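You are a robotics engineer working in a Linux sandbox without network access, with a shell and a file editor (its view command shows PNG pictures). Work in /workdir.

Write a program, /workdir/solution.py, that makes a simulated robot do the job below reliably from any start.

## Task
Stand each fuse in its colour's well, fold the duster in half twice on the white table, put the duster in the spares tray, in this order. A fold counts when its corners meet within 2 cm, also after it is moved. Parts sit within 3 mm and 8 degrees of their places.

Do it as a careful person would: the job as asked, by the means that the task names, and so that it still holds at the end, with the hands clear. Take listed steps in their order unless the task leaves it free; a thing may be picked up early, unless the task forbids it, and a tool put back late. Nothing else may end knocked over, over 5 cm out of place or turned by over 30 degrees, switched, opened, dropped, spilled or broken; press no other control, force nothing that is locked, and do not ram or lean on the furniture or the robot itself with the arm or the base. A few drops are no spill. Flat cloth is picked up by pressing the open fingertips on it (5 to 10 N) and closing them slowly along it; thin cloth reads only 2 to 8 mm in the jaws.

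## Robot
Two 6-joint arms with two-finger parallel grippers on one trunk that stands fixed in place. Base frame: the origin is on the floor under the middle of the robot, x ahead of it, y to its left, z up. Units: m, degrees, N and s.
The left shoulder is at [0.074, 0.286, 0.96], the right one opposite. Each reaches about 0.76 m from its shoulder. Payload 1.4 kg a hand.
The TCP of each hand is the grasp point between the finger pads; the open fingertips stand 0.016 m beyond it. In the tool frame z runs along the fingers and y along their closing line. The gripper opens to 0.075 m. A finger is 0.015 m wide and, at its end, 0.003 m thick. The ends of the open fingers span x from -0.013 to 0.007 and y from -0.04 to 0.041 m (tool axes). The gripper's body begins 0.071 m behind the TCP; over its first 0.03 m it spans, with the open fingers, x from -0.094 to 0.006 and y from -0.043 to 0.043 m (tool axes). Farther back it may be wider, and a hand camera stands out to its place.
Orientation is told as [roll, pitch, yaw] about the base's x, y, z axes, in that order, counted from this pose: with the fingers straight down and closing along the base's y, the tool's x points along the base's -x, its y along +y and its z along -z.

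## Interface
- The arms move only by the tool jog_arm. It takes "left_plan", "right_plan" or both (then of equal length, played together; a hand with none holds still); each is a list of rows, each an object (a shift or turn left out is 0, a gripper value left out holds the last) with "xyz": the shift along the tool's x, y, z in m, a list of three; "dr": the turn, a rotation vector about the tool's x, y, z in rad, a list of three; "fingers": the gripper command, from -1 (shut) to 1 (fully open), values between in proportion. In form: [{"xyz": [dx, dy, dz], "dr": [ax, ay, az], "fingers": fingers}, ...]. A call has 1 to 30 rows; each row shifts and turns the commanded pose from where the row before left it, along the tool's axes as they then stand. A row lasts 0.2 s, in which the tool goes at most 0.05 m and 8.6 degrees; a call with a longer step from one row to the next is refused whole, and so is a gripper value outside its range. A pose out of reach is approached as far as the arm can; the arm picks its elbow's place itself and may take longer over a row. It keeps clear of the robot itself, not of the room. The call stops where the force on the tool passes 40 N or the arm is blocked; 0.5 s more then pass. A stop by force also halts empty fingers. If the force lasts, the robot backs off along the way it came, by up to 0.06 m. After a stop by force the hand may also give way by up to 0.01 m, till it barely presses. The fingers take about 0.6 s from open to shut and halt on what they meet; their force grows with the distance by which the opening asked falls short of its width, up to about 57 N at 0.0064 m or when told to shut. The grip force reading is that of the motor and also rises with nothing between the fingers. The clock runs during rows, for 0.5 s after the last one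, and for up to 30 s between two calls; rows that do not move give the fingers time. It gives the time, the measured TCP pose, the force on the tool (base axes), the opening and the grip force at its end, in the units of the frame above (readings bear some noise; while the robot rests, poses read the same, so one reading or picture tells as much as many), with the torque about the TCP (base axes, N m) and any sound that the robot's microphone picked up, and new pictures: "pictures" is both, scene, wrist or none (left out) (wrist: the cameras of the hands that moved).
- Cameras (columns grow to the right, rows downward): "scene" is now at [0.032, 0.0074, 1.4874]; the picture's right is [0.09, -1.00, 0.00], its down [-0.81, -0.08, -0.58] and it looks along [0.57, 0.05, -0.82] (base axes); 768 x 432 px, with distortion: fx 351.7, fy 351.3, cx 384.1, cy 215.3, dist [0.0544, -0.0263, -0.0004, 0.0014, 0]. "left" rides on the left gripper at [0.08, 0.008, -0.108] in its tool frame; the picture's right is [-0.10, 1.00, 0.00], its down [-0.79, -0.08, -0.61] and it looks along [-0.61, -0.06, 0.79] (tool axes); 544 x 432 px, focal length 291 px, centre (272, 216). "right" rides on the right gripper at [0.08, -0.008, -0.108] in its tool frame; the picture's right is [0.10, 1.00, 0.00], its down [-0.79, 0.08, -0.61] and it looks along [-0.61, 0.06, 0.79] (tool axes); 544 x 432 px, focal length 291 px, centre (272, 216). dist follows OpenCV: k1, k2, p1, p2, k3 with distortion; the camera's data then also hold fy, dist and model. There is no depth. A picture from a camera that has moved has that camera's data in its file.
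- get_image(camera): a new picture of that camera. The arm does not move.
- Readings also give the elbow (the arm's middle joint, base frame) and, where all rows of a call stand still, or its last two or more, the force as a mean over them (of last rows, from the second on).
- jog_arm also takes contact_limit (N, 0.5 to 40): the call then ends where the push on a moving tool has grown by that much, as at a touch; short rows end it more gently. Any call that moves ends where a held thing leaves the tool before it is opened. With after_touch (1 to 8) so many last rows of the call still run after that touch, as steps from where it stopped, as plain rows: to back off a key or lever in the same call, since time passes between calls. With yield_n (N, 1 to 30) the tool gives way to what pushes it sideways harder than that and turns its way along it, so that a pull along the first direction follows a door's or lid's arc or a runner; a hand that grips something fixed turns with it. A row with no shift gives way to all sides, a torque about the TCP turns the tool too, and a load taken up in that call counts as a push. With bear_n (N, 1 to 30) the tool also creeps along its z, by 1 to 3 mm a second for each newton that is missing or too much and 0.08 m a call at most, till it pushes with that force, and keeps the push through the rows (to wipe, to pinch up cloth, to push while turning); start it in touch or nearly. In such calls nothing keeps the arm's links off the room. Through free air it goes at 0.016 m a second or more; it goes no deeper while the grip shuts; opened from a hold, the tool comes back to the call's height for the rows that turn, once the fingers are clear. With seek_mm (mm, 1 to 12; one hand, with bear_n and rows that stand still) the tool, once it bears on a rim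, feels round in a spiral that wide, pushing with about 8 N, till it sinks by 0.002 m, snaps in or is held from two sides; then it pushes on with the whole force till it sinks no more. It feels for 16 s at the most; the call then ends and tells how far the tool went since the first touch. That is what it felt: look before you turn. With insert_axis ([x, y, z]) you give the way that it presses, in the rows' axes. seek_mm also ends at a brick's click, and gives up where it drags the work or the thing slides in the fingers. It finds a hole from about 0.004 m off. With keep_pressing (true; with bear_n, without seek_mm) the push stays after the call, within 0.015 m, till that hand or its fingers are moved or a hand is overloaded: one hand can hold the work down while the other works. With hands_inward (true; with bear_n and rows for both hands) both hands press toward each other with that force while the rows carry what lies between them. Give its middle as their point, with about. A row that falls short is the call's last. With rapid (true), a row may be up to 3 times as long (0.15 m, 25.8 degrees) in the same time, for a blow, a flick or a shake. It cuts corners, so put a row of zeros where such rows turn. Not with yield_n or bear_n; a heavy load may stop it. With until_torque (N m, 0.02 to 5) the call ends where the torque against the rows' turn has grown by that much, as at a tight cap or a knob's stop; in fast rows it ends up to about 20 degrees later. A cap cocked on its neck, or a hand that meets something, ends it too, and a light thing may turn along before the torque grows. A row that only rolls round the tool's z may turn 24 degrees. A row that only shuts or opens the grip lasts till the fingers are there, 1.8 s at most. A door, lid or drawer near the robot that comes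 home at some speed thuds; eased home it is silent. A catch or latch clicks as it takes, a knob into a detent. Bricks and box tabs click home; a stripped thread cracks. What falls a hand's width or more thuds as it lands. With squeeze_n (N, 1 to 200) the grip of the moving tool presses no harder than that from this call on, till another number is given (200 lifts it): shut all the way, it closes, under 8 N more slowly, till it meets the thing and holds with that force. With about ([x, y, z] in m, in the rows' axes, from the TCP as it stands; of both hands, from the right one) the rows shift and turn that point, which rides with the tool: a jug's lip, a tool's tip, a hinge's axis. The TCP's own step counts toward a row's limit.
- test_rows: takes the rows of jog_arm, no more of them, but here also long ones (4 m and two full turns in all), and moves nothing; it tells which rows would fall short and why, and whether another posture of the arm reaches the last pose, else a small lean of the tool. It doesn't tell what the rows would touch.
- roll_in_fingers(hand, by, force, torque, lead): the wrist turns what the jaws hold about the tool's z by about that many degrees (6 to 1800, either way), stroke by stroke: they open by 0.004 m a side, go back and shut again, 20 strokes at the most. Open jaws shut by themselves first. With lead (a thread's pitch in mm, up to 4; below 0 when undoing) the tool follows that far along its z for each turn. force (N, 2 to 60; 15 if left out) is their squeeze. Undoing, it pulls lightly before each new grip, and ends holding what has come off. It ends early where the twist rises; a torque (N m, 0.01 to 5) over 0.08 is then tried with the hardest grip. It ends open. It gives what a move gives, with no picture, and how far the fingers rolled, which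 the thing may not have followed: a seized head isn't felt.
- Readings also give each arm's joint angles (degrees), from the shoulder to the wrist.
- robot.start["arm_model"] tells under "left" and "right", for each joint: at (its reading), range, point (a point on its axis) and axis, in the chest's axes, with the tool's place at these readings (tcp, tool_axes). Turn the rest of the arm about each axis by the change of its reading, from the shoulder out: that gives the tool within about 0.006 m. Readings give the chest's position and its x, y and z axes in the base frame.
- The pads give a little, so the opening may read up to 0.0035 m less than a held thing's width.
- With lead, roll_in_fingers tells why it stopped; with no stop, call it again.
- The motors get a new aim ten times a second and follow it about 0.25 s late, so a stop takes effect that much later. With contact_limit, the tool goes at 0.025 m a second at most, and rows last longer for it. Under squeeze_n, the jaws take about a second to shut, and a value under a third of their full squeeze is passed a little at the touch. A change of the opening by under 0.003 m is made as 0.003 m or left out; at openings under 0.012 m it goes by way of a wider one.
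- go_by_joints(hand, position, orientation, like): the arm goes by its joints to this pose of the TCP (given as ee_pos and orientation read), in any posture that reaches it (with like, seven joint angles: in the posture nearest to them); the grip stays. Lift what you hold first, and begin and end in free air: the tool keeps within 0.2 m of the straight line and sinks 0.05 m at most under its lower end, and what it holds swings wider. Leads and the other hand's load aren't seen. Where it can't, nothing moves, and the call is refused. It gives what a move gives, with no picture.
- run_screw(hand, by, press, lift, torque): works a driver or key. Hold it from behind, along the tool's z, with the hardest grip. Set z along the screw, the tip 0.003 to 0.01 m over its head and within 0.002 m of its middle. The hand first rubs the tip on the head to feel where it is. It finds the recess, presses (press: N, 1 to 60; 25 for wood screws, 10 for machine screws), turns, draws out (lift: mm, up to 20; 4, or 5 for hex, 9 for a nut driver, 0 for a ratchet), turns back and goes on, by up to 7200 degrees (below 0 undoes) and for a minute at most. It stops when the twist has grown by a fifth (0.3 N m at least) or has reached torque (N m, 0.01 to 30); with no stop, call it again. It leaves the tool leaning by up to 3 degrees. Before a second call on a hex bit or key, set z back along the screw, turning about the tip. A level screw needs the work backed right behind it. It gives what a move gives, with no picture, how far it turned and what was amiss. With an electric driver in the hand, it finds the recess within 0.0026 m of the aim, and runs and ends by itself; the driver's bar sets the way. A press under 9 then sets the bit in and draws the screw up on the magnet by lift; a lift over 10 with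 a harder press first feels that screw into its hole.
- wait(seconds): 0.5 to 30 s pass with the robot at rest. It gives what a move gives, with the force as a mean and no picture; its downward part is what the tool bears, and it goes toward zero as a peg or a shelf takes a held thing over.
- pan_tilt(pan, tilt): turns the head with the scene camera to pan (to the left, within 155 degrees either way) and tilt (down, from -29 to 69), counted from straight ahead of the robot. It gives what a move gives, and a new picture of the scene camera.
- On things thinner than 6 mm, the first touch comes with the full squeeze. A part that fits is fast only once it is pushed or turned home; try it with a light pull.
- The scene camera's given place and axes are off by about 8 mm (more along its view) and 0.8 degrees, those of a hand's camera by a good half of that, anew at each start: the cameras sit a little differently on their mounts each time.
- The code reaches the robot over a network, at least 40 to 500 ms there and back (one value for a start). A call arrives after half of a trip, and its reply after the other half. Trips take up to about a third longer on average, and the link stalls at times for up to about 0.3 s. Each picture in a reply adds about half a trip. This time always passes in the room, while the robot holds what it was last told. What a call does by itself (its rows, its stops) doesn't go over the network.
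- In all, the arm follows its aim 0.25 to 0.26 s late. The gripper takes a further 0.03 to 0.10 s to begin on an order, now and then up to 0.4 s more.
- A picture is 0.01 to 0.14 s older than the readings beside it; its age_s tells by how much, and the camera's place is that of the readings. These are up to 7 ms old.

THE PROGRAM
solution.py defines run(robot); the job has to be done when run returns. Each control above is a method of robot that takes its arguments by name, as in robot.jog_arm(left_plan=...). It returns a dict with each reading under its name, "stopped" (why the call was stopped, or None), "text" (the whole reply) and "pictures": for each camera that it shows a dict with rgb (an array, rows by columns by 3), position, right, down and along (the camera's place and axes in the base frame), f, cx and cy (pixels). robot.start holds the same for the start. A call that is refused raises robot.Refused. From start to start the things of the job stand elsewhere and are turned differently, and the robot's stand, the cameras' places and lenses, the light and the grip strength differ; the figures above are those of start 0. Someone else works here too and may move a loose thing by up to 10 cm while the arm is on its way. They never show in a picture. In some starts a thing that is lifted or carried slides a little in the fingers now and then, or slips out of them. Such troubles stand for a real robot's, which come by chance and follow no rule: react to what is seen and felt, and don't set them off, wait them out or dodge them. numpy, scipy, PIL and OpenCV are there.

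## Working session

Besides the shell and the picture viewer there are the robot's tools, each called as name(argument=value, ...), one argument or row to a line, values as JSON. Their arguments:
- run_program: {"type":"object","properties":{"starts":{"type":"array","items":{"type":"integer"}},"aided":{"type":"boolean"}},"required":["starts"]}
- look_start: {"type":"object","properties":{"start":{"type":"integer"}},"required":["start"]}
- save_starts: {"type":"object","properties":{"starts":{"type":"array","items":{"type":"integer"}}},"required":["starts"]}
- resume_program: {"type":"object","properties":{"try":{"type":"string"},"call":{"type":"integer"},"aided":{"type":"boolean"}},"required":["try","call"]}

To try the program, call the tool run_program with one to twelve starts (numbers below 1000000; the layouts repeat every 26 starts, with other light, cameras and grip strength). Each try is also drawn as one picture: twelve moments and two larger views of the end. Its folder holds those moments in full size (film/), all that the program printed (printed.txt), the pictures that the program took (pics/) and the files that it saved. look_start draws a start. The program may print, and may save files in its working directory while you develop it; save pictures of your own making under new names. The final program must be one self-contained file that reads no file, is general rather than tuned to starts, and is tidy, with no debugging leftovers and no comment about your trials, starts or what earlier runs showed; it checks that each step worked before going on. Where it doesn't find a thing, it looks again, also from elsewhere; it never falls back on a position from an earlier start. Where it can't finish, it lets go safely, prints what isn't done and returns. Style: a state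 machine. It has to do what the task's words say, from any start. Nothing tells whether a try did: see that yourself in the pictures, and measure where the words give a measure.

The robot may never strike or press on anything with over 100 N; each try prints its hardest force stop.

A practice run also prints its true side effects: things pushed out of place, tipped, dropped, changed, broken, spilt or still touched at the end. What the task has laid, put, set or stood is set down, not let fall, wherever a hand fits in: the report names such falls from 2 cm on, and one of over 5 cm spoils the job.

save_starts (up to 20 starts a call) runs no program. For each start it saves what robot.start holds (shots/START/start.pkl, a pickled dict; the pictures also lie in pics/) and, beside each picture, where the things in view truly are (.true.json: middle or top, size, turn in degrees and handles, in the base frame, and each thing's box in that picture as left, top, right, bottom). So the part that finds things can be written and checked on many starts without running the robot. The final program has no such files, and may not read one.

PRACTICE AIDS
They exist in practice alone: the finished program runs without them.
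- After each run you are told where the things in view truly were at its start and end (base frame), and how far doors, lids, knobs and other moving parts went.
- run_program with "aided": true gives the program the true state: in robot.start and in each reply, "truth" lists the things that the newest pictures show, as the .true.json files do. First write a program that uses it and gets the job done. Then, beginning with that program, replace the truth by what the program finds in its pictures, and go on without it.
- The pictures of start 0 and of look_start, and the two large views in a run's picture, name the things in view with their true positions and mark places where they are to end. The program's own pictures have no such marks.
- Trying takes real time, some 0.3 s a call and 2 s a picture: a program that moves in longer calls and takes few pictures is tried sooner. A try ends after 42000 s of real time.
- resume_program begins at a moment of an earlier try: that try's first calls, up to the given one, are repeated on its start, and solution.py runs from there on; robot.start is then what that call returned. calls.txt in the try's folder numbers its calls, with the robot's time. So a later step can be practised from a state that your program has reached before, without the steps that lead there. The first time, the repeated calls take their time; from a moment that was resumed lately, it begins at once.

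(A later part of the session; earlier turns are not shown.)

```bash
cd /workdir && cat src/e_job.py src/f_cloth_job.py src/z_main.py
```

```text
# ------------------------------------------------------------------------------------- the job

PARKED = {'left': np.array([0.27, 0.46, 0.96]), 'right': np.array([0.27, -0.48, 0.96])}
# Views of the wells for calibrating: yaw, lean to the left, distance, slant.
RING_VIEWS = {'right': ((0, 0, 0.28, 17), (55, 0, 0.24, 17), (95, 0, 0.25, 17), (-55, 0, 0.24, 17),
                        (0, 16, 0.24, 17), (0, -16, 0.24, 17)),
              'left': ((-60, 0, 0.42, 24), (-110, 0, 0.34, 24), (-70, 0, 0.30, 20), (-15, 0, 0.34, 24))}
FUSE_OPENING = 0.042


def fuse_hold(fuse, axes):
    """The TCP for gripping a standing fuse: as deep as its well lets the fingers go."""
    return fuse.top - 0.017 * UP - axes @ [-0.004, 0.0, -0.001]


class Job:
    """The state machine. Each state is a method that does a step and returns the next state."""

    def __init__(self, robot):
        self.rig, self.tries = Rig(robot), collections.Counter()
        self.tray = None
        self.loose, self.seated = {}, set()
        self.fuse = self.grasp = self.held = None
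        self.to_do = ['stand the fuses in their wells', 'fold the duster twice',
                      'put the duster in the tray']

    def run(self, state):
        while state:
            try:
                state = state()
            except (Trouble, self.rig.robot.Refused) as trouble:
                print('Stopped:', trouble)
                state = None if state == self.give_up else self.give_up
        print('Not done: ' + '; '.join(self.to_do) if self.to_do else 'The job is done.')

    def attempt(self, what, limit):
        self.tries[what] += 1
        if self.tries[what] > limit:
            raise Trouble(f'could not {what}')
        return self.tries[what]

    def level(self, height):
        return self.tray.table + height

    def park(self, hands=HANDS):
        away = {hand: (PARKED[hand], tool(0)) for hand in hands
                if np.linalg.norm(self.rig.pose(hand)[0] - PARKED[hand]) > 0.03}
        if away:
            self.rig.travel(away, self.level(0.14) if self.tray else PARKED['left'][2] - 0.02)

    def give_up(self):
        """Set down what the hands hold, let go and draw back."""
        for hand in HANDS:
            if self.tray and 0.001 < self.rig.opening(hand) < 0.025:
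                position, axes = self.rig.pose(hand)
                self.rig.move({hand: [(at_level(position, self.level(0.02)), axes)]}, contact_limit=4)
            self.rig.grip([hand], FUSE_OPENING)
        self.park()

    # -------------------------------------------------------------------------- calibration

    def find_tray(self):
        attempt = self.attempt('find the tray', 6)
        self.tray = None
        self.park()
        self.rig.grip(HANDS, FULL_OPENING)
        if attempt > 1:
            pan, tilt = self.rig.robot.start['head pan, tilt']
            self.rig.robot.pan_tilt(pan=pan + (-12, 6, -25)[attempt % 3],
                                    tilt=min(tilt + (4, -6)[attempt % 2], 68))
        view = self.rig.picture('scene')
        self.tray = tray_from_rings(view, find_rings(view))
        return self.calibrate if self.tray else self.find_tray

    def calibrate(self):
        rig, shots, tips, whole = self.rig, [], {}, None
        scene = rig.picture('scene')
        for hand in ('right', 'left'):
            for yaw, lean, distance, slant in RING_VIEWS[hand]:
                pose = viewpoint(hand, self.tray.origin, tool(yaw, lean, 90), distance,
                                 self.level(0.13), slant)
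                if pose:
                    rig.travel({hand: pose}, self.level(0.13))
                    view = rig.picture(hand)
                    rings = find_rings(view, self.tray)
                    shots.append((hand, view, *rig.reading(hand), rings))
                    if len(rings) == len(COLOURS):
                        whole = whole or tray_from_rings(view, rings)
            self.park([hand])
            view, (position, axes) = rig.picture(hand), rig.reading(hand)
            ground = np.max([view.rgb] + [shot[1].rgb for shot in shots if shot[0] == hand], 0)
            pixels = fingertip_pixels(ground, view.project(position + OPEN_APEXES @ axes.T))
            if pixels is not None:
                tips[hand] = view, position, axes, pixels
        if whole is None or len(tips) < 2:
            return self.find_tray
        models, head_errors, tray, misfit = calibrate(
            [shot for shot in shots if shot[4]], tips, (scene, find_rings(scene, whole)), whole)
        note('calibrated', misfit, [len(shot[4]) for shot in shots], tray.origin, tray.yaw)
        if misfit > 2:
            return self.find_tray
        rig.models, rig.head_errors, self.tray = models, head_errors, tray
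        return self.survey_fuses

    # -------------------------------------------------------------------------------- fuses

    def seat(self, colour):
        """A fuse as it stands in its well."""
        well = self.tray.well(colour)
        return Fuse(colour, at_level(well, self.level(WELL_FLOOR + FUSE_LENGTH / 2)), UP, well[2])

    def is_seated(self, view, colour):
        seat = self.seat(colour)
        seen = seat.fitted(view, 0.003 * np.eye(3)[:2], reaches=(3, 2))
        hole = view.sample(self.tray.well(colour) + circle(0.5 * WELL_RADIUS, 8)[0])
        if colour_name(hole):
            note('seated?', colour, colour_name(hole), seen.support(view), gap(seen.middle, seat.middle))
        return (colour_name(hole) == colour and seen.support(view) > 0.2
                and gap(seen.middle, seat.middle) < 0.005)

    def note_fuses(self, view, middle, half):
        """Take note of the loose fuses that stand round about a place; tells their colours."""
        found = {}
        for support, fuse in standing_fuses(view, at_level(middle, self.level(FUSE_LENGTH)), half):
            if (support > 0.38 and fuse.colour not in self.seated
                    and self.tray.clearance(fuse.middle) > 0.004):
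                found.setdefault(fuse.colour, fuse)
        self.loose.update(found)
        return set(found)

    def survey_fuses(self):
        """See from the head which fuses are in their wells and where the others are."""
        self.park()
        view = self.rig.look('scene')
        self.tray = locate_tray(view, self.tray) or self.tray
        self.seated = {colour for colour in COLOURS if self.is_seated(view, colour)}
        self.loose = {}
        if len(self.seated) == len(COLOURS):
            self.to_do.remove('stand the fuses in their wells')
            return self.survey_duster
        self.note_fuses(view, self.tray.point(0, 0.05), 0.36)
        note('survey', self.seated, {c: f.middle for c, f in self.loose.items()})
        return self.choose_fuse if len(self.loose) + len(self.seated) == len(COLOURS) \
            else self.search_fuses

    def search_fuses(self):
        """Look for the fuses that the head doesn't see with the right hand's camera."""
        self.attempt('find all the fuses', 12)
        for depth, left in ((-0.1, 0.0), (-0.1, -0.14), (-0.1, 0.16), (0.05, 0.22), (0.05, -0.16)):
            target = self.tray.point(depth, left)
            poses = [viewpoint('right', target, tool(yaw), 0.28, self.level(0.13), 20)
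                     for yaw in (0, 45, -45, 80)]
            if any(poses) and len(self.loose) + len(self.seated) < len(COLOURS):
                self.rig.travel({'right': next(filter(None, poses))}, self.level(0.13))
                view = self.rig.look('right')
                self.seated |= {colour for colour in COLOURS if self.is_seated(view, colour)}
                self.note_fuses(view, target, 0.25)
        return self.choose_fuse if self.loose else self.survey_fuses

    def obstacles(self, colour):
        """The middles of the fuses other than this one."""
        others = [fuse for c, fuse in self.loose.items() if c != colour]
        return np.array([fuse.middle for fuse in others + [self.seat(c) for c in self.seated]]
                        ).reshape(-1, 3)

    def plan_grasp(self, fuse):
        """The cost, and the tool axes for picking a fuse up and for standing it in its well."""
        others = self.obstacles(fuse.colour)

        def cost(fuse, yaw, lean, opening):
            axes = tool(yaw, lean)
            position, top = fuse_hold(fuse, axes), fuse.top
            if not (reachable('right', position, axes) and reachable('right', position + 0.06 * UP, axes)):
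                return np.inf
            ahead, aside = (others - top) @ toward(yaw), np.abs((others - top) @ toward(yaw + 90))
            room = np.hypot(np.maximum(np.abs(ahead - 0.008) - 0.02, 0),
                            np.maximum(aside - opening / 2 - 0.012, 0)) - FUSE_RADIUS
            return 6000 * max(0, 0.012 - room.min(initial=1)) + 0.1 * abs(yaw - 10)

        best = np.inf, None, None
        for lean in range(0, 37, 4):
            picks = {yaw: cost(fuse, yaw, lean, FUSE_OPENING) for yaw in range(-90, 121, 10)}
            puts = {yaw: cost(self.seat(fuse.colour), yaw, lean, 0.034) + 0.2 * abs(yaw - self.tray.yaw)
                    for yaw in range(-60, 91, 10)}
            pick, put = min(picks, key=picks.get), min(puts, key=puts.get)
            if picks[pick] + puts[put] + lean < best[0]:
                best = picks[pick] + puts[put] + lean, tool(pick, lean), tool(put, lean)
        return best

    def choose_fuse(self):
        costs = {colour: self.plan_grasp(fuse)[0] + 200 * self.tray.clearance(fuse.middle)
                 + 40 * self.tries[f'pick up the {colour} fuse'] for colour, fuse in self.loose.items()}
        self.fuse = self.loose[min(costs, key=costs.get)]
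        return self.approach_fuse

    def approach_fuse(self):
        """Hover over the fuse and see it from close by, till it is where the hand goes down."""
        rig, colour = self.rig, self.fuse.colour
        self.attempt(f'pick up the {colour} fuse', 10)
        cost, *self.grasp = self.plan_grasp(self.fuse)
        if cost == np.inf:
            raise Trouble(f'the {colour} fuse is out of reach')
        hover = fuse_hold(self.fuse, self.grasp[0]) + 0.06 * UP, self.grasp[0]
        rig.travel({'right': hover}, self.level(0.11), opening=FUSE_OPENING)
        view = rig.look('right')
        if colour not in self.note_fuses(view, self.fuse.middle, 0.13):
            return self.survey_fuses
        moved, self.fuse = gap(self.fuse.middle, self.loose[colour].middle), self.loose[colour]
        note('fuse', colour, self.fuse.middle, 'moved', moved)
        return self.approach_fuse if moved > 0.012 else self.grasp_fuse

    def grasp_fuse(self):
        rig, axes = self.rig, self.grasp[0]
        position = fuse_hold(self.fuse, axes)
        rig.arrive({'right': (position + 0.04 * UP, axes)})
        if rig.move({'right': [(position, axes)]}, step=0.01, onward=True, contact_limit=8):
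            rig.jog({'right': [{'fingers': fingers(2 * FUSE_RADIUS + 0.005)}, {'fingers': -1}]})
            if self.holds_fuse():
                position, axes = rig.pose('right')
                note('grasped', (self.fuse.top - position) @ axes, rig.opening('right'))
                self.held = Fuse(self.fuse.colour, (self.fuse.middle - position) @ axes * [1, 0, 1],
                                 axes[2] * [1, 0, 1])
                return self.carry_fuse
        return self.withdraw

    def holds_fuse(self):
        return abs(self.rig.opening('right') - 2 * FUSE_RADIUS + 0.001) < 0.004

    def withdraw(self):
        """Open the fingers and rise straight up, clear of the fuses."""
        self.rig.grip(['right'], 0.034 if self.rig.opening('right') < 0.03 else FUSE_OPENING)
        position, axes = self.rig.pose('right')
        self.rig.move({'right': [(at_level(position, max(position[2] + 0.05, self.level(0.1))), axes)]},
                      step=0.015)
        return self.survey_fuses

    def in_hand(self):
        """The held fuse, in the base frame."""
        position, axes = self.rig.pose('right')
        return Fuse(self.held.colour, position + axes @ self.held.middle, axes @ self.held.axis)

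    def upright_at(self, foot, axes):
        """The pose, near these axes, that holds the fuse upright with its foot at a point."""
        axes = turn(np.cross(axes @ self.held.axis, UP)) @ axes
        return foot - axes @ self.held.foot, axes

    def carry_fuse(self):
        """Take the fuse to its well: low where the way is free, else over the other fuses."""
        start, well = self.fuse.foot, self.tray.well(self.fuse.colour)
        others = self.obstacles(self.fuse.colour)

        def free(way):
            points = np.concatenate([np.linspace(a, b, 20) for a, b in zip(way, way[1:])])
            return np.linalg.norm(flat(points[:, None] - others), axis=2).min(initial=1) > 0.038

        ways = [[start, well]] + [[start, well - depth * toward(self.tray.yaw), well]
                                  for depth in (0.05, 0.09, -0.05)]
        way = next(filter(free, ways), None)
        points = np.concatenate([np.linspace(a, b, 2 + int(gap(a, b) / 0.012))[1:]
                                 for a, b in itertools.pairwise([start] + (way or ways[0]))])
        depth, _ = self.tray.local(points)
        ground = np.where(depth > 0.01, TRAY_HEIGHT, WELL_TOP)
        ground = np.clip(ground + 0.02 - self.tray.clearance(points), 0, ground) if way else FUSE_LENGTH + 0.004
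        points[:, 2] = self.level(ground + 0.012)
        rotation = turn_between(*self.grasp)
        route = [within_reach('right', *self.upright_at(point, turn(share * rotation) @ self.grasp[0]))
                 for point, share in zip(points, np.linspace(0, 1, len(points)))]
        route.append(self.upright_at(well + 0.012 * UP, self.grasp[1]))
        self.rig.move({'right': route}, step=0.02)
        return self.aim_fuse if self.holds_fuse() else self.withdraw

    def aim_fuse(self):
        """See how the fuse sits in the fingers, and where its well is."""
        self.attempt(f'get the {self.fuse.colour} fuse into its well', 8)
        view, expected = self.rig.look('right'), self.in_hand()
        position, axes = self.rig.pose('right')
        seen = held_fuse(view, expected, axes)
        note('in hand', seen.support(view), (seen.foot - expected.foot) @ axes,
             np.degrees(np.cross(expected.axis, seen.axis)) @ axes)
        if seen.support(view) > 0.3:
            self.held = Fuse(seen.colour, (seen.middle - position) @ axes, seen.axis @ axes)
        tray = locate_tray(view, self.tray)
        if tray is None:
            self.rig.shift('right', 0.06 * UP)
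            tray = locate_tray(self.rig.look('scene'), self.tray)
            if tray is None:
                return self.aim_fuse
        moved, self.tray = gap(tray.well(seen.colour), self.tray.well(seen.colour)), tray
        note('tray moved', moved)
        if moved < 0.012:
            return self.insert_fuse
        self.fuse = self.in_hand()
        self.grasp[0] = self.rig.pose('right')[1]
        return self.carry_fuse

    def insert_fuse(self):
        rig, colour = self.rig, self.fuse.colour
        well = self.tray.well(colour)
        floor = at_level(well, self.level(WELL_FLOOR))
        rig.arrive({'right': self.upright_at(well + 0.004 * UP, self.grasp[1])}, 0.0007, 4)
        rig.move({'right': [self.upright_at(floor - 0.003 * UP, self.grasp[1])]}, step=0.006, onward=True)
        note('  lowered', 1e3 * (self.in_hand().foot - floor), rig.reply['right_wrist_force'])
        if not self.holds_fuse():
            return self.withdraw
        if 0.003 < self.in_hand().foot[2] - floor[2] < 0.013:
            rig.move({'right': [self.upright_at(floor - 0.016 * UP, self.grasp[1])]}, step=0.006,
                     onward=True)
            note('  pushed', 1e3 * (self.in_hand().foot - floor), rig.reply['right_wrist_force'])
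        if self.in_hand().foot[2] > floor[2] + 0.008:
            rig.move({'right': [self.upright_at(well + 0.012 * UP, self.grasp[1])]}, step=0.012,
                     onward=True)
            return self.aim_fuse
        return self.withdraw

    def survey_duster(self):
        return None


def run(robot):
    job = Job(robot)
    job.run(job.find_tray)
```

```bash
cd /workdir && for s in 5 10; do echo == $s; cut -c1-220 runs/013_start$s/trace.txt; done; cat dev/wrap.py dev/build.py dev/off.py dev/calls.py dev/mos.py
```

```text
== 5
#0 t=0 find_tray
  #3 pic scene
#3 t=5 calibrate
  #4 pic scene
  #6 pic right
  #8 pic right
  #10 pic right
  #12 pic right
  #14 pic right
  #16 pic right
  #18 pic right
  #20 pic left
  #22 pic left
  #24 pic left
  #26 pic left
  #28 pic left
calibrated 0.7676 (5, 4, 4, 4, 5, 5, 5, 5, 5, 5) [0.3752 -0.3597 0.7657] 4.743
#28 t=53 survey_fuses
  #29 pic scene
survey set() {red: [0.4024 -0.1531 0.7725], green: [0.2756 -0.3386 0.7725], yellow: [0.2847 -0.2441 0.7725], blue: [0.2973 -0.4567 0.7725]}
#29 t=53 search_fuses
  #31 pic right
#31 t=57 choose_fuse
#31 t=57 approach_fuse
  #33 pic right
fuse yellow [0.2824 -0.2475 0.7725] moved 0.00391
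#33 t=60 grasp_fuse
   arrive {right: [-0.4843 0.9283 -1.3545]} ([0 0 -0.2])
grasped [-0.0051 -0.0013 -0.0201] 0.021
#36 t=67 carry_fuse
#37 t=73 aim_fuse
  #38 pic right
in hand 0.7108 [-0.002 -0.0001 0.0022] [0.3938 1.7436 -0.0003]
tray moved 0.001815
#38 t=73 insert_fuse
   arrive {right: [-2.5712 -1.7016 -4.0907]} ([0.2 -0.1 -0.1])
   arrive {right: [-1.2355 2.6946 -5.0086]} ([-0.3 -0.4 0.1])
   arrive {right: [-0.4485 1.3181 -2.3179]} ([0 -0.1 0.2])
   arrive {right: [0.3119 3.9206 -1.8315]} ([-0.3 -0 0.1])
  lowered [-1.0159 3.6365 14.6089] (-1.3, 0.2, 14.6)
#44 t=86 aim_fuse
  #45 pic right
in hand 0.7096 [0.0005 -0.0003 -0.0002] [0.3132 -0.1494 -0.0108]
tray moved 0.001165
#45 t=86 insert_fuse
   arrive {right: [0.4837 1.6441 0.9358]} ([-0.2 0.6 0.2])
   arrive {right: [1.1037 1.9376 -2.0555]} ([-0.1 0.1 0.2])
   arrive {right: [1.2922 1.9478 -0.8632]} ([-0.2 0.4 0.2])
   arrive {right: [1.5131 1.3449 -1.9558]} ([-0 0.1 0.1])
  lowered [0.4533 2.2392 -2.5739] (-1.9, 0, 2.3)
#50 t=97 withdraw
#52 t=100 survey_fuses
  #54 pic scene
seated? yellow yellow 0.4703 0.0008894
survey {'yellow'} {red: [0.4025 -0.1531 0.7725], green: [0.2756 -0.3391 0.7725], blue: [0.2974 -0.4568 0.7725]}
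#54 t=102 search_fuses
  #56 pic right
#56 t=105 choose_fuse
#56 t=105 approach_fuse
  #58 pic right
fuse red [0.3952 -0.152 0.7725] moved 0.00946
#58 t=109 grasp_fuse
   arrive {right: [0.396 -1.0346 -0.7045]} ([0.5 0 0])
grasped [-0.0038 0.0016 -0.0179] 0.021
#61 t=116 carry_fuse
#62 t=120 aim_fuse
  #63 pic right
in hand 0.6185 [-0.0058 0 0.0121] [-0.0178 4.8927 0.0001]
tray moved 0.001112
#63 t=120 insert_fuse
   arrive {right: [0.8841 -0.1612 -0.5597]} ([0.1 0.4 -0.1])
   arrive {right: [1.5696 0.7503 -0.2768]} ([-0.3 0.4 -0.1])
   arrive {right: [0.4656 0.0394 0.9191]} ([-0.3 0.6 -0])
  lowered [0.8432 0.2716 6.2451] (-0.8, -0.8, 7.3)
  pushed [1.0453 0.3736 5.7497] (-0.8, 0.3, 16.6)
#68 t=131 withdraw
#70 t=134 survey_fuses
  #72 pic scene
seated? yellow yellow 0.4559 0.0003353
survey {'yellow'} {green: [0.2757 -0.3388 0.7725], blue: [0.2975 -0.4569 0.7725], white: [0.2734 -0.4094 0.7725]}
#72 t=137 search_fuses
  #74 pic right
  #76 pic right
seated? red red -0.007929 0.001274
seated? yellow yellow 0.1464 0.001754
  #78 pic right
seated? yellow yellow 0.1821 0.0009401
  #80 pic right
seated? red red -0.06415 0.001039
  #82 pic right
seated? yellow yellow 0.03343 0.0001906
#82 t=153 choose_fuse
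#82 t=153 approach_fuse
  #84 pic right
fuse green [0.2759 -0.3417 0.7725] moved 0.005435
#84 t=156 grasp_fuse
   arrive {right: [-1.6467 1.483 -0.4366]} ([-0.5 -0.4 -0.5])
   arrive {right: [-0.5268 0.693 -2.7913]} ([-0.5 -0.2 -0.1])
grasped [-0.0033 -0.0025 -0.019] 0.021
#88 t=165 carry_fuse
#89 t=169 aim_fuse
  #90 pic right
in hand 0.6145 [-0.0006 -0.0003 0.0006] [0.8145 0.3134 -0.0031]
tray moved 0.002228
#90 t=169 insert_fuse
   arrive {right: [2.1193 -0.4631 -0.4598]} ([0.6 0.2 0])
   arrive {right: [-2.0499 -0.1091 -3.1421]} ([0 -0.1 0.2])
   arrive {right: [-1.0854 0.8029 -1.3703]} ([-0.3 -0.1 0.3])
   arrive {right: [-1.2799 1.1972 -1.867]} ([-0.1 -0.4 0.3])
  lowered [-0.2008 1.8218 -1.1729] (-0.1, -1, 4.2)
#95 t=180 withdraw
#97 t=183 survey_fuses
  #99 pic scene
seated? green green 0.6592 0.0006676
seated? blue blue -0.0665 0.001816
seated? yellow yellow 0.45 0.001003
survey {'yellow', 'green'} {blue: [0.2976 -0.4569 0.7725]}
#99 t=186 search_fuses
  #101 pic right
seated? green green 0.7453 0.003982
  #103 pic right
seated? green green -0.01978 0.001152
seated? red red 0.03006 0.001061
seated? yellow yellow 0.168 0.0009385
  #105 pic right
seated? yellow yellow 0.08852 0.0007439
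  #107 pic right
seated? green green 0.1408 0.0008835
seated? red red -0.1029 0.001245
  #109 pic right
seated? green red 0 0
seated? red red 0 0
seated? yellow yellow 0.09744 0.00072
#109 t=202 choose_fuse
#109 t=202 approach_fuse
  #111 pic right
fuse blue [0.3026 -0.4601 0.7725] moved 0.001013
#111 t=205 grasp_fuse
   arrive {right: [-1.0653 0.4206 2.8666]} ([-0.2 -0.1 -0.1])
grasped [-0.0044 -0.0005 -0.0163] 0.021
#114 t=212 carry_fuse
  #115 ! stopped in row 6 (right hand): the held thing left the tool; the commanded pose is now the measured one
#115 t=213 withdraw
#117 t=216 survey_fuses
  #119 pic scene
seated? green green 0.6418 0.000439
seated? blue blue -0.07132 0.00175
seated? yellow yellow 0.4564 0.0008747
survey {'yellow', 'green'} {white: [0.274 -0.4096 0.7725]}
#119 t=218 search_fuses
  #121 pic right
seated? green green 0.7123 0.003779
  #123 pic right
seated? green green -0.02942 0.001835
seated? red red -0.01072 0.0008929
seated? yellow yellow 0.1625 0.001181
  #125 pic right
seated? yellow yellow 0.1358 0.000718
  #127 pic right
seated? green green 0.1035 0.001433
seated? red red -0.08512 0.001496
  #129 pic right
seated? yellow yellow 0.04873 0.0006744
#129 t=234 choose_fuse
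#129 t=234 approach_fuse
  #131 pic right
fuse white [0.2764 -0.4122 0.7725] moved 0.007719
#131 t=238 grasp_fuse
   arrive {right: [-0.698 1.2006 -1.5486]} ([-0.5 0.1 -0.3])
grasped [-0.0027 -0.0031 -0.0205] 0.021
#134 t=244 carry_fuse
#135 t=248 aim_fuse
  #136 pic right
in hand 0.6545 [-0.0011 -0.0005 0.0014] [0.5507 -1.3787 -0.0034]
tray moved 0.003061
#136 t=248 insert_fuse
   arrive {right: [1.7879 0.534 -0.4208]} ([-0.3 0.2 0.3])
   arrive {right: [-0.8182 2.4853 -2.6891]} ([-0.4 -0.1 0.2])
   arrive {right: [-1.3169 2.2805 -1.2971]} ([-0.4 -0.2 0.2])
   arrive {right: [-1.3043 2.0823 -1.6052]} ([-0.6 -0.2 0.1])
  lowered [1.208 1.5699 -1.2435] (0.2, -0.9, 4.4)
#141 t=259 withdraw
#143 t=262 survey_fuses
  #145 pic scene
seated? green green 0.6524 0.0004357
seated? yellow yellow 0.4369 0.0003768
seated? white white 0.3549 0.0008414
survey {'yellow', 'green', 'white'} {}
#145 t=264 search_fuses
  #147 pic right
seated? green green 0.5474 0.002995
  #149 pic right
seated? green green -0.02308 0.00139
seated? red red -0.002131 0.0006523
seated? yellow yellow 0.1481 0.001751
  #151 pic right
seated? yellow yellow 0.136 0.00109
seated? white white 0.05143 0.001829
  #153 pic right
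seated? green green 0.07248 0.0009005
seated? red red -0.09424 0.0006257
  #155 pic right
seated? green red 0 0
seated? red red 0 0
seated? yellow yellow 0.07712 8.016e-05
#155 t=280 survey_fuses
  #157 pic scene
seated? green green 0.6579 0.000403
seated? blue blue -0.08728 0.001964
seated? yellow yellow 0.4482 0.0004994
seated? white white 0.3513 0.0009791
survey {'yellow', 'green', 'white'} {}
#157 t=283 search_fuses
  #159 pic right
seated? green green 0.7036 0.003541
  #161 pic right
seated? green green 0.03006 0.002714
seated? red red 0.02593 0.001047
seated? yellow yellow 0.1874 0.002358
  #163 pic right
seated? yellow yellow 0.1109 0.0006146
seated? white white 0.008881 0.001345
  #165 pic right
seated? green green 0.05303 0.0006802
seated? red red -0.0976 0.0009532
  #167 pic right
seated? red red 0 0
seated? yellow yellow -0.02465 0.0004373
seated? white white 0.1682 0.000386
#167 t=300 survey_fuses
  #169 pic scene
seated? green green 0.6555 0.0006799
seated? yellow yellow 0.449 0.0005095
seated? white white 0.3634 0.0008111
survey {'yellow', 'green', 'white'} {}
#169 t=302 search_fuses
  #171 pic right
seated? green green 0.5268 0.00254
  #173 pic right
seated? green green 0.03596 0.002232
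seated? red red -0.02298 0.0001913
seated? yellow yellow 0.1312 0.0006463
  #175 pic right
seated? yellow yellow 0.1656 0.0007907
  #177 pic right
seated? green green 0.09438 0.001086
seated? red red -0.07747 0.001294
  #179 pic right
seated? yellow yellow 0.06912 0.0002234
seated? white white 0.1942 0.001275
#179 t=318 survey_fuses
  #181 pic scene
seated? green green 0.6453 0.0004657
seated? blue blue -0.08014 0.001782
seated? yellow yellow 0.4641 0.0006239
seated? white white 0.3543 0.000786
survey {'yellow', 'green', 'white'} {}
#181 t=321 search_fuses
  #183 pic right
seated? green green 0.7273 0.003533
  #185 pic right
seated? green green -0.001824 0.002658
seated? red red 0.01012 0.0005243
seated? yellow yellow 0.2058 0.0009476
  #187 pic right
seated? yellow yellow 0.09728 0.0005703
seated? white white 0.03916 0.001628
  #189 pic right
seated? green green 0.08044 0.00111
seated? red red -0.1049 0.001114
  #191 pic right
seated? yellow yellow 0.05801 0.0002997
#191 t=337 survey_fuses
  #193 pic scene
seated? green green 0.6399 0.0004932
seated? yellow yellow 0.4518 0.0006057
seated? white white 0.3556 0.0008893
survey {'yellow', 'green', 'white'} {}
#193 t=340 search_fuses
  #195 pic right
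seated? green green 0.4638 0.002564
  #197 pic right
seated? green green -0.007088 0.001952
seated? red red 0.02431 0.0006007
seated? yellow yellow 0.1662 0.001992
  #199 pic right
seated? yellow yellow 0.1644 0.000696
seated? white white 0.07612 0.002206
  #201 pic right
seated? green green 0.1012 0.0009974
seated? red red -0.09676 0.0007164
  #203 pic right
seated? yellow yellow 0.08015 0.0004232
#203 t=356 survey_fuses
  #205 pic scene
seated? green green 0.661 0.0005363
seated? yellow yellow 0.4457 0.0004843
seated? white white 0.3583 0.0008277
survey {'yellow', 'green', 'white'} {}
#205 t=359 search_fuses
  #207 pic right
seated? green green 0.7489 0.003735
  #209 pic right
seated? green green 0.03776 0.002514
seated? red red 0.0364 0.0006567
seated? yellow yellow 0.1466 0.0004504
  #211 pic right
seated? yellow yellow 0.1346 0.0002192
seated? white white 0.04791 0.0009104
  #213 pic right
seated? green green 0.116 0.001126
seated? red red -0.07562 0.001377
  #215 pic right
seated? green red 0 0
seated? red red 0 0
seated? yellow yellow 0.08775 0.0004581
seated? white white 0.2082 0.0008698
#215 t=375 survey_fuses
  #217 pic scene
seated? green green 0.6527 0.0004259
seated? yellow yellow 0.4576 0.0005552
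seated? white white 0.3614 0.0008219
survey {'yellow', 'green', 'white'} {}
#217 t=378 search_fuses
  #219 pic right
seated? green green 0.7203 0.003438
  #221 pic right
seated? green green 0.02032 0.002246
seated? red red 0.06358 0.0006652
seated? yellow yellow 0.1548 0.001079
  #223 pic right
seated? yellow yellow 0.1645 0.001052
seated? white white 0.01474 0.000583
  #225 pic right
seated? green green 0.06959 0.0009548
seated? red red -0.1033 0.001094
  #227 pic right
seated? yellow yellow 0.04663 0.000286
seated? white white 0.2216 0.0005241
#227 t=394 survey_fuses
  #229 pic scene
seated? green green 0.665 0.0005507
seated? yellow yellow 0.4538 0.0005553
seated? white white 0.3598 0.0009366
survey {'yellow', 'green', 'white'} {}
#229 t=397 search_fuses
== 10
#0 t=0 find_tray
  #3 pic scene
#3 t=5 calibrate
  #4 pic scene
  #6 pic right
  #8 pic right
  #10 pic right
  #12 pic right
  #14 pic right
  #16 pic right
  #18 pic right
  #20 pic left
  #22 pic left
  #24 pic left
  #26 pic left
  #28 pic left
calibrated 0.7386 (5, 4, 4, 4, 5, 5, 5, 5, 4, 5) [0.4188 -0.303 0.7602] 13.46
#28 t=48 survey_fuses
  #29 pic scene
survey set() {red: [0.2948 -0.1221 0.767], green: [0.3263 -0.3032 0.767], blue: [0.3522 -0.4211 0.767], yellow: [0.3048 -0.2536 0.767], white: [0.3311 -0.37 0.767]}
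#29 t=48 choose_fuse
#29 t=48 approach_fuse
  #31 pic right
fuse green [0.3249 -0.3023 0.767] moved 0.001649
#31 t=52 grasp_fuse
   arrive {right: [-2.0551 0.9036 -0.4126]} ([0.2 -0.4 -0.1])
   arrive {right: [-1.8866 2.0151 -1.5042]} ([-0.3 -0.1 -0.4])
   arrive {right: [-2.0979 1.9355 -1.5204]} ([-0.4 -0.1 -0.1])
grasped [-0.0075 -0.0012 -0.02] 0.0211
#36 t=62 carry_fuse
#37 t=65 aim_fuse
  #38 pic right
in hand 0.692 [-0.0005 -0.0002 0.0004] [0.5149 1.5488 0.0039]
tray moved 0.00354
#38 t=65 insert_fuse
   arrive {right: [-0.9402 1.9181 0.6219]} ([-0.1 0.1 -0.5])
   arrive {right: [-1.9384 1.8234 -0.8547]} ([-0 -0.3 -0.4])
   arrive {right: [-2.0522 2.2333 -0.9797]} ([-0.3 -0.3 -0.2])
   arrive {right: [-0.3107 2.6234 -0.8695]} ([-0.2 -0.2 -0.3])
  lowered [0.1664 2.179 -0.712] (-0.5, 0.1, 2.3)
#43 t=75 withdraw
#45 t=78 survey_fuses
  #47 pic scene
seated? green green 0.7111 0.0001725
survey {'green'} {red: [0.2944 -0.1219 0.767], blue: [0.3522 -0.4211 0.767], yellow: [0.3048 -0.2538 0.767], white: [0.3313 -0.3699 0.767]}
#47 t=81 choose_fuse
#47 t=81 approach_fuse
  #49 pic right
fuse yellow [0.3015 -0.2565 0.767] moved 0.004255
#49 t=84 grasp_fuse
   arrive {right: [-2.3719 0.9922 -1.5073]} ([0.1 -0.4 -0])
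   arrive {right: [-2.6999 0.4063 -1.8962]} ([0 -0.3 0.1])
   arrive {right: [-2.4115 0.5232 -2.0079]} ([-0.1 -0.4 0.3])
grasped [-0.0067 -0.0014 -0.0196] 0.0209
#54 t=94 carry_fuse
#55 t=98 aim_fuse
  #56 pic right
in hand 0.678 [-0.0006 -0 -0.0003] [0.3258 0.411 0.0025]
tray moved 0.0009024
#56 t=98 insert_fuse
   arrive {right: [-3.7694 0.6225 -2.1636]} ([0 -0.4 0.1])
   arrive {right: [-3.6625 1.324 -2.7842]} ([-0.3 -0.5 0.2])
   arrive {right: [-3.8412 0.4342 -2.9843]} ([-0.2 -0.8 0.3])
   arrive {right: [-3.0469 0.3285 -3.9573]} ([-0.2 -0.7 0.3])
  lowered [-2.8784 0.4357 16.6033] (0.7, 1.4, 12.8)
#62 t=110 aim_fuse
  #63 pic right
in hand 0.6853 [-0.0003 0.0001 0.0004] [0.0171 0.2174 0.0012]
tray moved 0.003354
#63 t=110 insert_fuse
   arrive {right: [2.047 -0.3605 2.0017]} ([0 0.7 0.4])
   arrive {right: [1.0434 0.0341 -0.6371]} ([0.1 0.3 0.3])
   arrive {right: [1.5514 0.4316 0.4192]} ([-0.3 0.4 -0.1])
   arrive {right: [1.4694 0.4355 -1.2659]} ([-0.3 0.1 0.2])
  lowered [-0.1246 0.7459 -0.5475] (-0.6, 0.1, 3.2)
#68 t=119 withdraw
#70 t=122 survey_fuses
  #72 pic scene
seated? green green 0.7167 0.0003297
seated? yellow yellow 0.4786 0.0001489
survey {'yellow', 'green'} {red: [0.2947 -0.122 0.767], blue: [0.3524 -0.4213 0.767], white: [0.3312 -0.37 0.767]}
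#72 t=124 choose_fuse
#72 t=124 approach_fuse
  #74 pic right
fuse blue [0.3551 -0.4185 0.767] moved 0.003894
#74 t=128 grasp_fuse
   arrive {right: [-1.4635 2.1364 -2.1582]} ([-0.6 -0.3 -0])
   arrive {right: [0.1426 1.4187 -1.4592]} ([-0.3 0.1 0.2])
grasped [-0.0055 -0.0018 -0.0206] 0.0212
#78 t=135 carry_fuse
#79 t=140 aim_fuse
  #80 pic right
in hand 0.6565 [-0.0012 -0.0001 -0.0005] [0.3572 -1.4323 0.0026]
tray moved 0.0006047
#80 t=140 insert_fuse
   arrive {right: [-0.7514 1.1026 -2.0011]} ([-0.2 -0.1 -0.1])
   arrive {right: [-0.2368 0.9898 -1.1938]} ([0.1 0 -0.1])
   arrive {right: [0.8896 1.2814 -0.8099]} ([0 0.1 -0.1])
   arrive {right: [-0.6552 1.4895 -1.2994]} ([-0.2 0.1 -0.3])
  lowered [0.4005 1.4733 -0.6284] (0, -0.1, 3.5)
#85 t=149 withdraw
#87 t=152 survey_fuses
  #89 pic scene
seated? green green 0.7051 0.0002521
seated? blue blue 0.6899 0.000663
seated? yellow yellow 0.5122 0.0001652
survey {'yellow', 'green', 'blue'} {red: [0.2948 -0.1221 0.767], white: [0.331 -0.3701 0.767]}
#89 t=155 choose_fuse
#89 t=155 approach_fuse
  #91 pic right
fuse white [0.3314 -0.369 0.767] moved 0.001091
#91 t=158 grasp_fuse
   arrive {right: [-0.651 0.0019 -0.7496]} ([-0 0.1 0.1])
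grasped [-0.005 -0.0003 -0.0186] 0.0212
#94 t=163 carry_fuse
#95 t=166 aim_fuse
  #96 pic right
in hand 0.6249 [-0.0019 -0.0003 0.0032] [0.3058 2.8518 0.0004]
tray moved 0.001493
#96 t=166 insert_fuse
   arrive {right: [-1.2405 -0.5282 -0.8553]} ([0 -0.1 0.1])
   arrive {right: [0.2012 0.5414 -0.8789]} ([-0.1 -0.1 0])
  lowered [-0.5131 0.6848 13.3696] (-0.6, 0.6, 8.7)
#100 t=174 aim_fuse
  #101 pic right
in hand 0.6242 [0.0008 0.0001 -0.0012] [0.2178 -0.5566 -0.0135]
tray moved 0.003213
#101 t=174 insert_fuse
   arrive {right: [0.6099 -1.2458 4.7719]} ([0.3 0.8 -0.3])
   arrive {right: [-1.7798 1.0702 -3.5655]} ([-0.5 -0.4 0.3])
   arrive {right: [-2.3993 1.5698 -3.5499]} ([-0.4 -0.3 0.3])
   arrive {right: [-1.4338 1.7362 -2.758]} ([-0.2 -0.5 0.3])
  lowered [0.8662 0.9927 -2.3934] (0.2, -0.6, 2.8)
#106 t=184 withdraw
#108 t=187 survey_fuses
  #110 pic scene
seated? green green 0.7084 0.000258
seated? blue blue 0.6911 0.0005913
seated? yellow yellow 0.4868 0.0003109
seated? white white 0.4365 0.0005865
survey {'yellow', 'green', 'white', 'blue'} {red: [0.2944 -0.122 0.767]}
#110 t=189 choose_fuse
#110 t=189 approach_fuse
  #112 pic right
fuse red [0.291 -0.1277 0.767] moved 0.006636
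#112 t=194 grasp_fuse
   arrive {right: [-4.517 -1.5235 -3.3704]} ([0.6 -0.8 -0.2])
   arrive {right: [-4.0272 -1.4317 -3.0686]} ([0.4 -0.4 -0.1])
   arrive {right: [-3.9326 -1.7319 -2.6747]} ([0.4 -0.4 -0.2])
grasped [-0.0094 0.0009 -0.0212] 0.0211
#117 t=204 carry_fuse
#118 t=210 aim_fuse
  #119 pic right
in hand 0.6888 [-0.0005 0.0003 0.0006] [0.1105 2.1661 0.0013]
tray moved 0.002199
#119 t=210 insert_fuse
   arrive {right: [-2.2443 -0.3128 -1.1774]} ([0.4 -0.4 -0.1])
   arrive {right: [-1.443 0.386 -0.2188]} ([0.1 -0.2 -0])
   arrive {right: [-2.6597 0.6962 -2.9777]} ([-0.1 -0.6 -0])
   arrive {right: [-0.9343 0.9003 -1.4333]} ([-0.2 -0.4 0.1])
  lowered [-2.08 1.5884 15.0041] (-0.9, -0.7, 12.8)
#125 t=221 aim_fuse
  #126 pic right
in hand 0.7022 [-0.0005 -0.0005 -0.001] [0.0602 -0.3896 -0.0023]
tray moved 0.0002844
#126 t=221 insert_fuse
   arrive {right: [-1.2843 1.5503 0.7349]} ([-0.5 0.1 -0])
   arrive {right: [-0.4645 1.5422 -0.1356]} ([-0.3 0 -0.2])
   arrive {right: [-1.1498 1.551 -1.2269]} ([-0.3 -0.4 0.2])
   arrive {right: [-0.4708 1.648 -1.3198]} ([-0.4 -0.1 -0])
  lowered [-1.0371 1.6877 16.0893] (-1.1, 0.6, 13)
#132 t=232 aim_fuse
  #133 pic right
in hand 0.7002 [0.0008 0 0.001] [0.2524 0.7814 -0.0025]
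tray moved 0.001037
#133 t=232 insert_fuse
   arrive {right: [0.9847 1.615 1.6306]} ([-0.3 0.4 0.1])
   arrive {right: [0.5635 1.7207 0.0575]} ([-0.4 0.2 -0])
   arrive {right: [0.0589 1.5204 -0.4234]} ([-0.3 0.1 0.1])
   arrive {right: [-0.058 1.824 -1.6075]} ([-0.5 0.1 0.1])
  lowered [-0.209 0.8028 -1.511] (-0.7, -0.4, 2)
#138 t=242 withdraw
#140 t=244 survey_fuses
  #142 pic scene
seated? green green 0.7227 0.0001428
seated? red red 0.7438 0.0001298
seated? blue blue 0.6917 0.0006768
seated? yellow yellow 0.4909 0.0001505
seated? white white 0.4467 0.0003461
#142 t=247 survey_duster


# ---- development wrapper
import pickle, base64, time, zlib, traceback
np.set_printoptions(precision=4, suppress=True, linewidth=200)
def _fmt(a):
    if isinstance(a, (float, np.floating)): return '%.4g' % a
    if isinstance(a, np.ndarray): return '[' + ' '.join(_fmt(x) if a.ndim > 1 else '%g' % round(float(x), 4) for x in a) + ']'
    if isinstance(a, dict): return '{' + ', '.join(f'{k}: {_fmt(v)}' for k, v in a.items()) + '}'
    if isinstance(a, (list, tuple)): return '(' + ', '.join(_fmt(v) for v in a) + ')'
    return str(a)
def note(*a):
    with open('trace.txt', 'a') as f: f.write(' '.join(_fmt(x) for x in a) + '\n')
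TRUTH = {}
class Spy:
    def __init__(s, robot, n=0):
        s._r, s.n, s.start, s.Refused, s.log, s.rig = robot, n, robot.start, robot.Refused, {}, None
        for t in robot.start.get('truth') or []: TRUTH[t['name']] = t
    def __getattr__(s, name):
        def call(**kw):
            s.n += 1
            r = getattr(s._r, name)(**kw)
            for c, p in (r.get('pictures') or {}).items(): cv2.imwrite(f'p{s.n:03d}{c[0]}.png', p['rgb'][:, :, ::-1]); note(f'  #{s.n} pic {c}')
            for t in r.get('truth') or []: TRUTH[t['name']] = t
            s.log[s.n] = (name, kw, {k: ({c: {a: b for a, b in p.items() if a != 'rgb'} for c, p in v.items()} if k == 'pictures' else v) for k, v in r.items()})
            extra = [l[:170] for l in r['text'].split('\n') if l and not any(l.startswith(k) for k in ('clock', 'left_', 'right_', 'chest', 'head', 'left joints', 'right joints'))]
            if name == 'jog_arm' and extra: note(f'  #{s.n} !', *extra)
            return r
        return call
def run(robot):
    spy = Spy(robot, RESUME_CALL); job = Job(spy); state = 'find_tray'
    if RESUME:
        state, saved, rig = _load(RESUME)
        job.__dict__.update(saved); job.rig.__dict__.update(rig)
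    state = START_STATE or state
    def traced(f):
        def g():
            note(f"#{spy.n} t={job.rig.reply['clock']:.0f} {f.__name__}")
            with open('states.txt', 'a') as out: out.write(f'{spy.n} {f.__name__} ' + _dump((f.__name__, {k: v for k, v in job.__dict__.items() if k != 'rig' and not callable(v)}, {k: v for k, v in job.rig.__dict__.items() if k not in ('robot', 'reply')})) + '\n')
            if f.__name__ == STOP_STATE: return None
            nxt = f()
            return nxt and traced(nxt)
        return g
    try: job.run(traced(getattr(job, state)))
    except Exception as e: note(traceback.format_exc()); print('CRASH', repr(e)[:200])
    finally: pickle.dump(spy.log, open('log.pkl', 'wb'))
import io
class _P(pickle.Pickler):
    def persistent_id(s, o):
        return o.__name__ if isinstance(o, type) and globals().get(o.__name__) is o and o.__module__ == Job.__module__ else None
    def reducer_override(s, o):
        return NotImplemented
class _U(pickle.Unpickler):
    def persistent_load(s, name): return globals()[name]
def _dump(x):
    b = io.BytesIO(); _P(b, 2).dump(x); return base64.b64encode(zlib.compress(b.getvalue())).decode()
def _load(text): return _U(io.BytesIO(zlib.decompress(base64.b64decode(text)))).load()
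"""build.py [final] | [resume=RUN:CALL] [start=state] [stop=state] [extra=file]"""
import sys,glob,re,ast
opt=dict((a.split('=')+[''])[:2] for a in sys.argv[1:])
parts=[open(f).read() for f in sorted(glob.glob('/workdir/src/[a-y]_*.py'))]
src=''.join(parts)
if 'final' in opt:
    src+=open('/workdir/src/z_main.py').read()
    drop=set()
    for n in ast.walk(ast.parse(src)):
        if isinstance(n,ast.Expr) and isinstance(n.value,ast.Call) and getattr(n.value.func,'id','')=='note': drop|=set(range(n.lineno,n.end_lineno+1))
    src=''.join(l for i,l in enumerate(src.splitlines(True),1) if i not in drop)
else:
    if 'extra' in opt: src+='\n'+open('/workdir/dev/'+opt['extra']).read()
    blob,call='',0
    if 'resume' in opt:
        r,c=opt['resume'].split(':'); d=glob.glob(f'/workdir/runs/{r}*')[0]
        rows=[l.split() for l in open(d+'/states.txt')]
        row=[x for x in rows if (x[0]==c or x[1]==c)][-1 if c.isdigit() else 0]; call,blob=int(row[0]),row[2]; print('resume',d,'call',call,row[1])
    src+=open('/workdir/dev/wrap.py').read()+f"\nRESUME={blob!r}\nRESUME_CALL={call}\nSTART_STATE={opt.get('start')!r}\nSTOP_STATE={opt.get('stop')!r}\n"
compile(src,'solution.py','exec'); open('/workdir/solution.py','w').write(src); print(len(src.splitlines()),'lines')
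"""offline helpers: load(run) -> states, log; view(n,cam)"""
import glob,sys,pickle
_src=''.join(open(f).read() for f in sorted(glob.glob('/workdir/src/[a-y]_*.py')))+open('/workdir/dev/wrap.py').read()
exec(_src)
def note(*a): print(*[_fmt(x) for x in a])
class Run:
    def __init__(s,name):
        s.d=glob.glob(f'/workdir/runs/{name}*')[0] if not glob.glob(f'/workdir/runs/{name}') else f'/workdir/runs/{name}'
        s.L=pickle.load(open(s.d+'/log.pkl','rb')); s.S=[(int(a),b,c) for a,b,c in (l.split() for l in open(s.d+'/states.txt'))]
    def job(s,n):
        row=[x for x in s.S if x[0]<=n][-1]; _,saved,rig=_load(row[2]); j=Job.__new__(Job); j.__dict__.update(saved); j.rig=Rig.__new__(Rig); j.rig.__dict__.update(rig)
        j.rig.reply={}
        for k in sorted(s.L):
            if k<=n: j.rig.reply.update(s.L[k][2])
        return j
    def view(s,n,j=None):
        j=j or s.job(n); (c,p),=s.L[n][2]['pictures'].items(); v=View(dict(p,rgb=cv2.imread(f'{s.d}/p{n:03d}{c[0]}.png')[:,:,::-1].copy()))
        return v.moved(j.rig.head_errors[:3],j.rig.head_errors[3:]) if c=='scene' else j.rig.models[c].true_view(v,*j.rig.reading(c))
    def at(s,state): return [a for a,b,c in s.S if b==state]
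    def truth(s,n,name):
        return next((t for k in sorted(s.L,reverse=True) if k<=n for t in s.L[k][2].get('truth') or [] if t['name']==name),None)
def crop(v,centre,half,zoom,points=(),colour=(255,0,255)):
    x,y=np.round(v.project(centre)).astype(int); pad=np.pad(v.rgb,((300,300),(300,300),(0,0)))
    im=cv2.resize(pad[y-half+300:y+half+300,x-half+300:x+half+300,::-1],None,fx=zoom,fy=zoom,interpolation=cv2.INTER_CUBIC)
    for p in (v.project(np.array(points)) if len(points) else []): cv2.circle(im,tuple(np.int32(((p-[x-half,y-half]+0.5)*zoom-0.5)*16)),20,colour,-1,16,4)
    return im
def sheet(ims,cols,name='/tmp/a.png'):
    H=max(i.shape[0] for i in ims); W=max(i.shape[1] for i in ims); ims=[np.pad(i,((0,H-i.shape[0]),(0,W-i.shape[1]),(0,0))) for i in ims]
    ims+= [0*ims[0]]*(-len(ims)%cols); cv2.imwrite(name,np.vstack([np.hstack(ims[i:i+cols]) for i in range(0,len(ims),cols)]))
import pickle,sys,glob,numpy as np
np.set_printoptions(precision=1,suppress=True,linewidth=200)
d=(glob.glob(f'/workdir/runs/{sys.argv[1]}') or glob.glob(f'/workdir/runs/{sys.argv[1]}*'))[0]; L=pickle.load(open(d+'/log.pkl','rb'))
for rng in sys.argv[2:]:
  a,b=(list(map(int,rng.split('-')))*2)[:2]
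  for n in range(a,b+1):
    if n not in L: continue
    name,kw,r=L[n]
    for h in ('left','right'):
      if h+'_plan' in kw:
        rows=kw[h+'_plan']; print(n,'t%.1f'%r['clock'],h[0],len(rows),'rows',1e3*np.sum([x.get('xyz',[0,0,0]) for x in rows],0,float),'->',1e3*np.array(r[h+'_ee_pos']),r[h+'_orientation'],'F',r[h+'_wrist_force'],'w',r[h+'_grip_width'],r[h+'_gripper_force'],(r['stopped'] or '')[:50])
import sys,cv2,numpy as np,os
# usage: mos.py run cols scale name[:x0,y0,x1,y1] ...
run,cols,sc=sys.argv[1],int(sys.argv[2]),float(sys.argv[3])
import glob
d=glob.glob(f'/workdir/runs/{run}*')[0]
ims=[]
for n in sys.argv[4:]:
    crop=None
    if ':' in n: n,c=n.split(':'); crop=list(map(int,c.split(',')))
    num,cam=n[:-1],{'s':'scene','l':'left','r':'right'}[n[-1]]
    f=f'{d}/p{int(num):03d}{cam[0]}.png'
    if not os.path.exists(f): print('missing',f); continue
    im=cv2.imread(f)
    if crop: im=im[crop[1]:crop[3],crop[0]:crop[2]]
    k=432*sc/im.shape[0]
    im=cv2.resize(im,None,fx=k,fy=k,interpolation=cv2.INTER_CUBIC if k>1 else cv2.INTER_AREA)
    cv2.putText(im,n,(5,20),0,0.6,(0,0,255),2); ims.append(im)
rows=[np.hstack(ims[i:i+cols]) for i in range(0,len(ims),cols)]
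W=max(r.shape[1] for r in rows)
cv2.imwrite('/tmp/a.png',np.vstack([np.pad(r,((0,0),(0,W-r.shape[1]),(0,0))) for r in rows]))
```

```bash
cd /workdir && python dev/mos.py 013_start5 3 1.0 63r 72s:430,150,700,400 84r 111r 119s:430,150,700,400 121r && python dev/calls.py 013_start5 60-70 113-117
```

```text
60 t114.4 r 5 rows [ 0.3 -0.2 40.1] -> [ 396.2 -156.1  783.2] [-0.7, -0.2, 6.1] F [-0.8, 0.2, 0.5] w 0.0422 0.0 
61 t116.0 r 2 rows [0. 0. 0.] -> [ 395.7 -156.3  782.7] [-0.6, -0.2, 6.1] F [1.1, 0.1, 3.9] w 0.021 50.5 
62 t120.1 r 16 rows [  40.8 -153.4  -42.2] -> [ 367.5 -310.7  812.9] [-0.3, 0.5, 6.2] F [1.2, -1.3, -0.6] w 0.021 50.7 
64 t123.4 r 7 rows [13.3  0.5 -0.3] -> [ 359.  -314.5  819.3] [0.0, -5.2, 6.3] F [-1.4, 0.1, 1.0] w 0.021 50.9 
65 t125.5 r 6 rows [0.6 0.5 0.1] -> [ 359.7 -313.6  819.6] [0.4, -5.2, 6.3] F [-0.3, -1.0, 0.7] w 0.021 51.2 
66 t127.5 r 6 rows [ 0.3  0.6 -0.4] -> [ 358.6 -314.3  820.8] [0.3, -5.4, 6.2] F [0.6, -0.6, -0.2] w 0.021 50.7 
67 t129.4 r 5 rows [ 2.6 -0.2 25.2] -> [ 358.3 -314.3  803.6] [0.3, -5.4, 6.2] F [-0.8, -0.8, 7.3] w 0.021 50.9 
68 t130.8 r 3 rows [ 1.3 -0.1 13. ] -> [ 358.5 -314.2  803.1] [0.3, -5.4, 6.2] F [-0.8, 0.3, 16.6] w 0.021 51.6 
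69 t132.1 r 1 rows [0. 0. 0.] -> [ 355.7 -313.1  781.4] [0.4, -4.4, 6.2] F [0.8, -0.7, 0.4] w 0.034 0.0 
70 t133.9 r 5 rows [-12.4  -0.3 -71.7] -> [ 357.1 -313.4  842.5] [0.3, -5.1, 6.0] F [0.2, 0.6, -1.7] w 0.034 0.0 
113 t210.0 r 5 rows [ 0.5  0.1 40.1] -> [ 297.4 -462.8  785.6] [0.2, 0.5, -3.6] F [0.0, 0.4, -0.4] w 0.042 0.1 
114 t211.5 r 2 rows [0. 0. 0.] -> [ 297.4 -461.8  784. ] [0.4, 0.4, -3.7] F [0.1, -0.2, 2.0] w 0.021 51.0 
115 t213.3 r 18 rows [-75.3  96.5 -35.7] -> [ 305.5 -450.5  858.2] [0.2, 0.2, -2.5] F [-0.6, 0.4, 0.1] w 0.0 39.6 stopped in row 6 (right hand): the held thing left
116 t214.6 r 1 rows [0. 0. 0.] -> [ 305.5 -450.9  858.2] [0.2, 0.1, -2.5] F [0.1, -0.5, -0.6] w 0.034 0.2 
117 t216.2 r 4 rows [ -1.8  -0.8 -56.3] -> [ 304.9 -450.   907.4] [0.3, 0.4, -2.5] F [-0.3, 0.4, -1.1] w 0.034 0.0 
```

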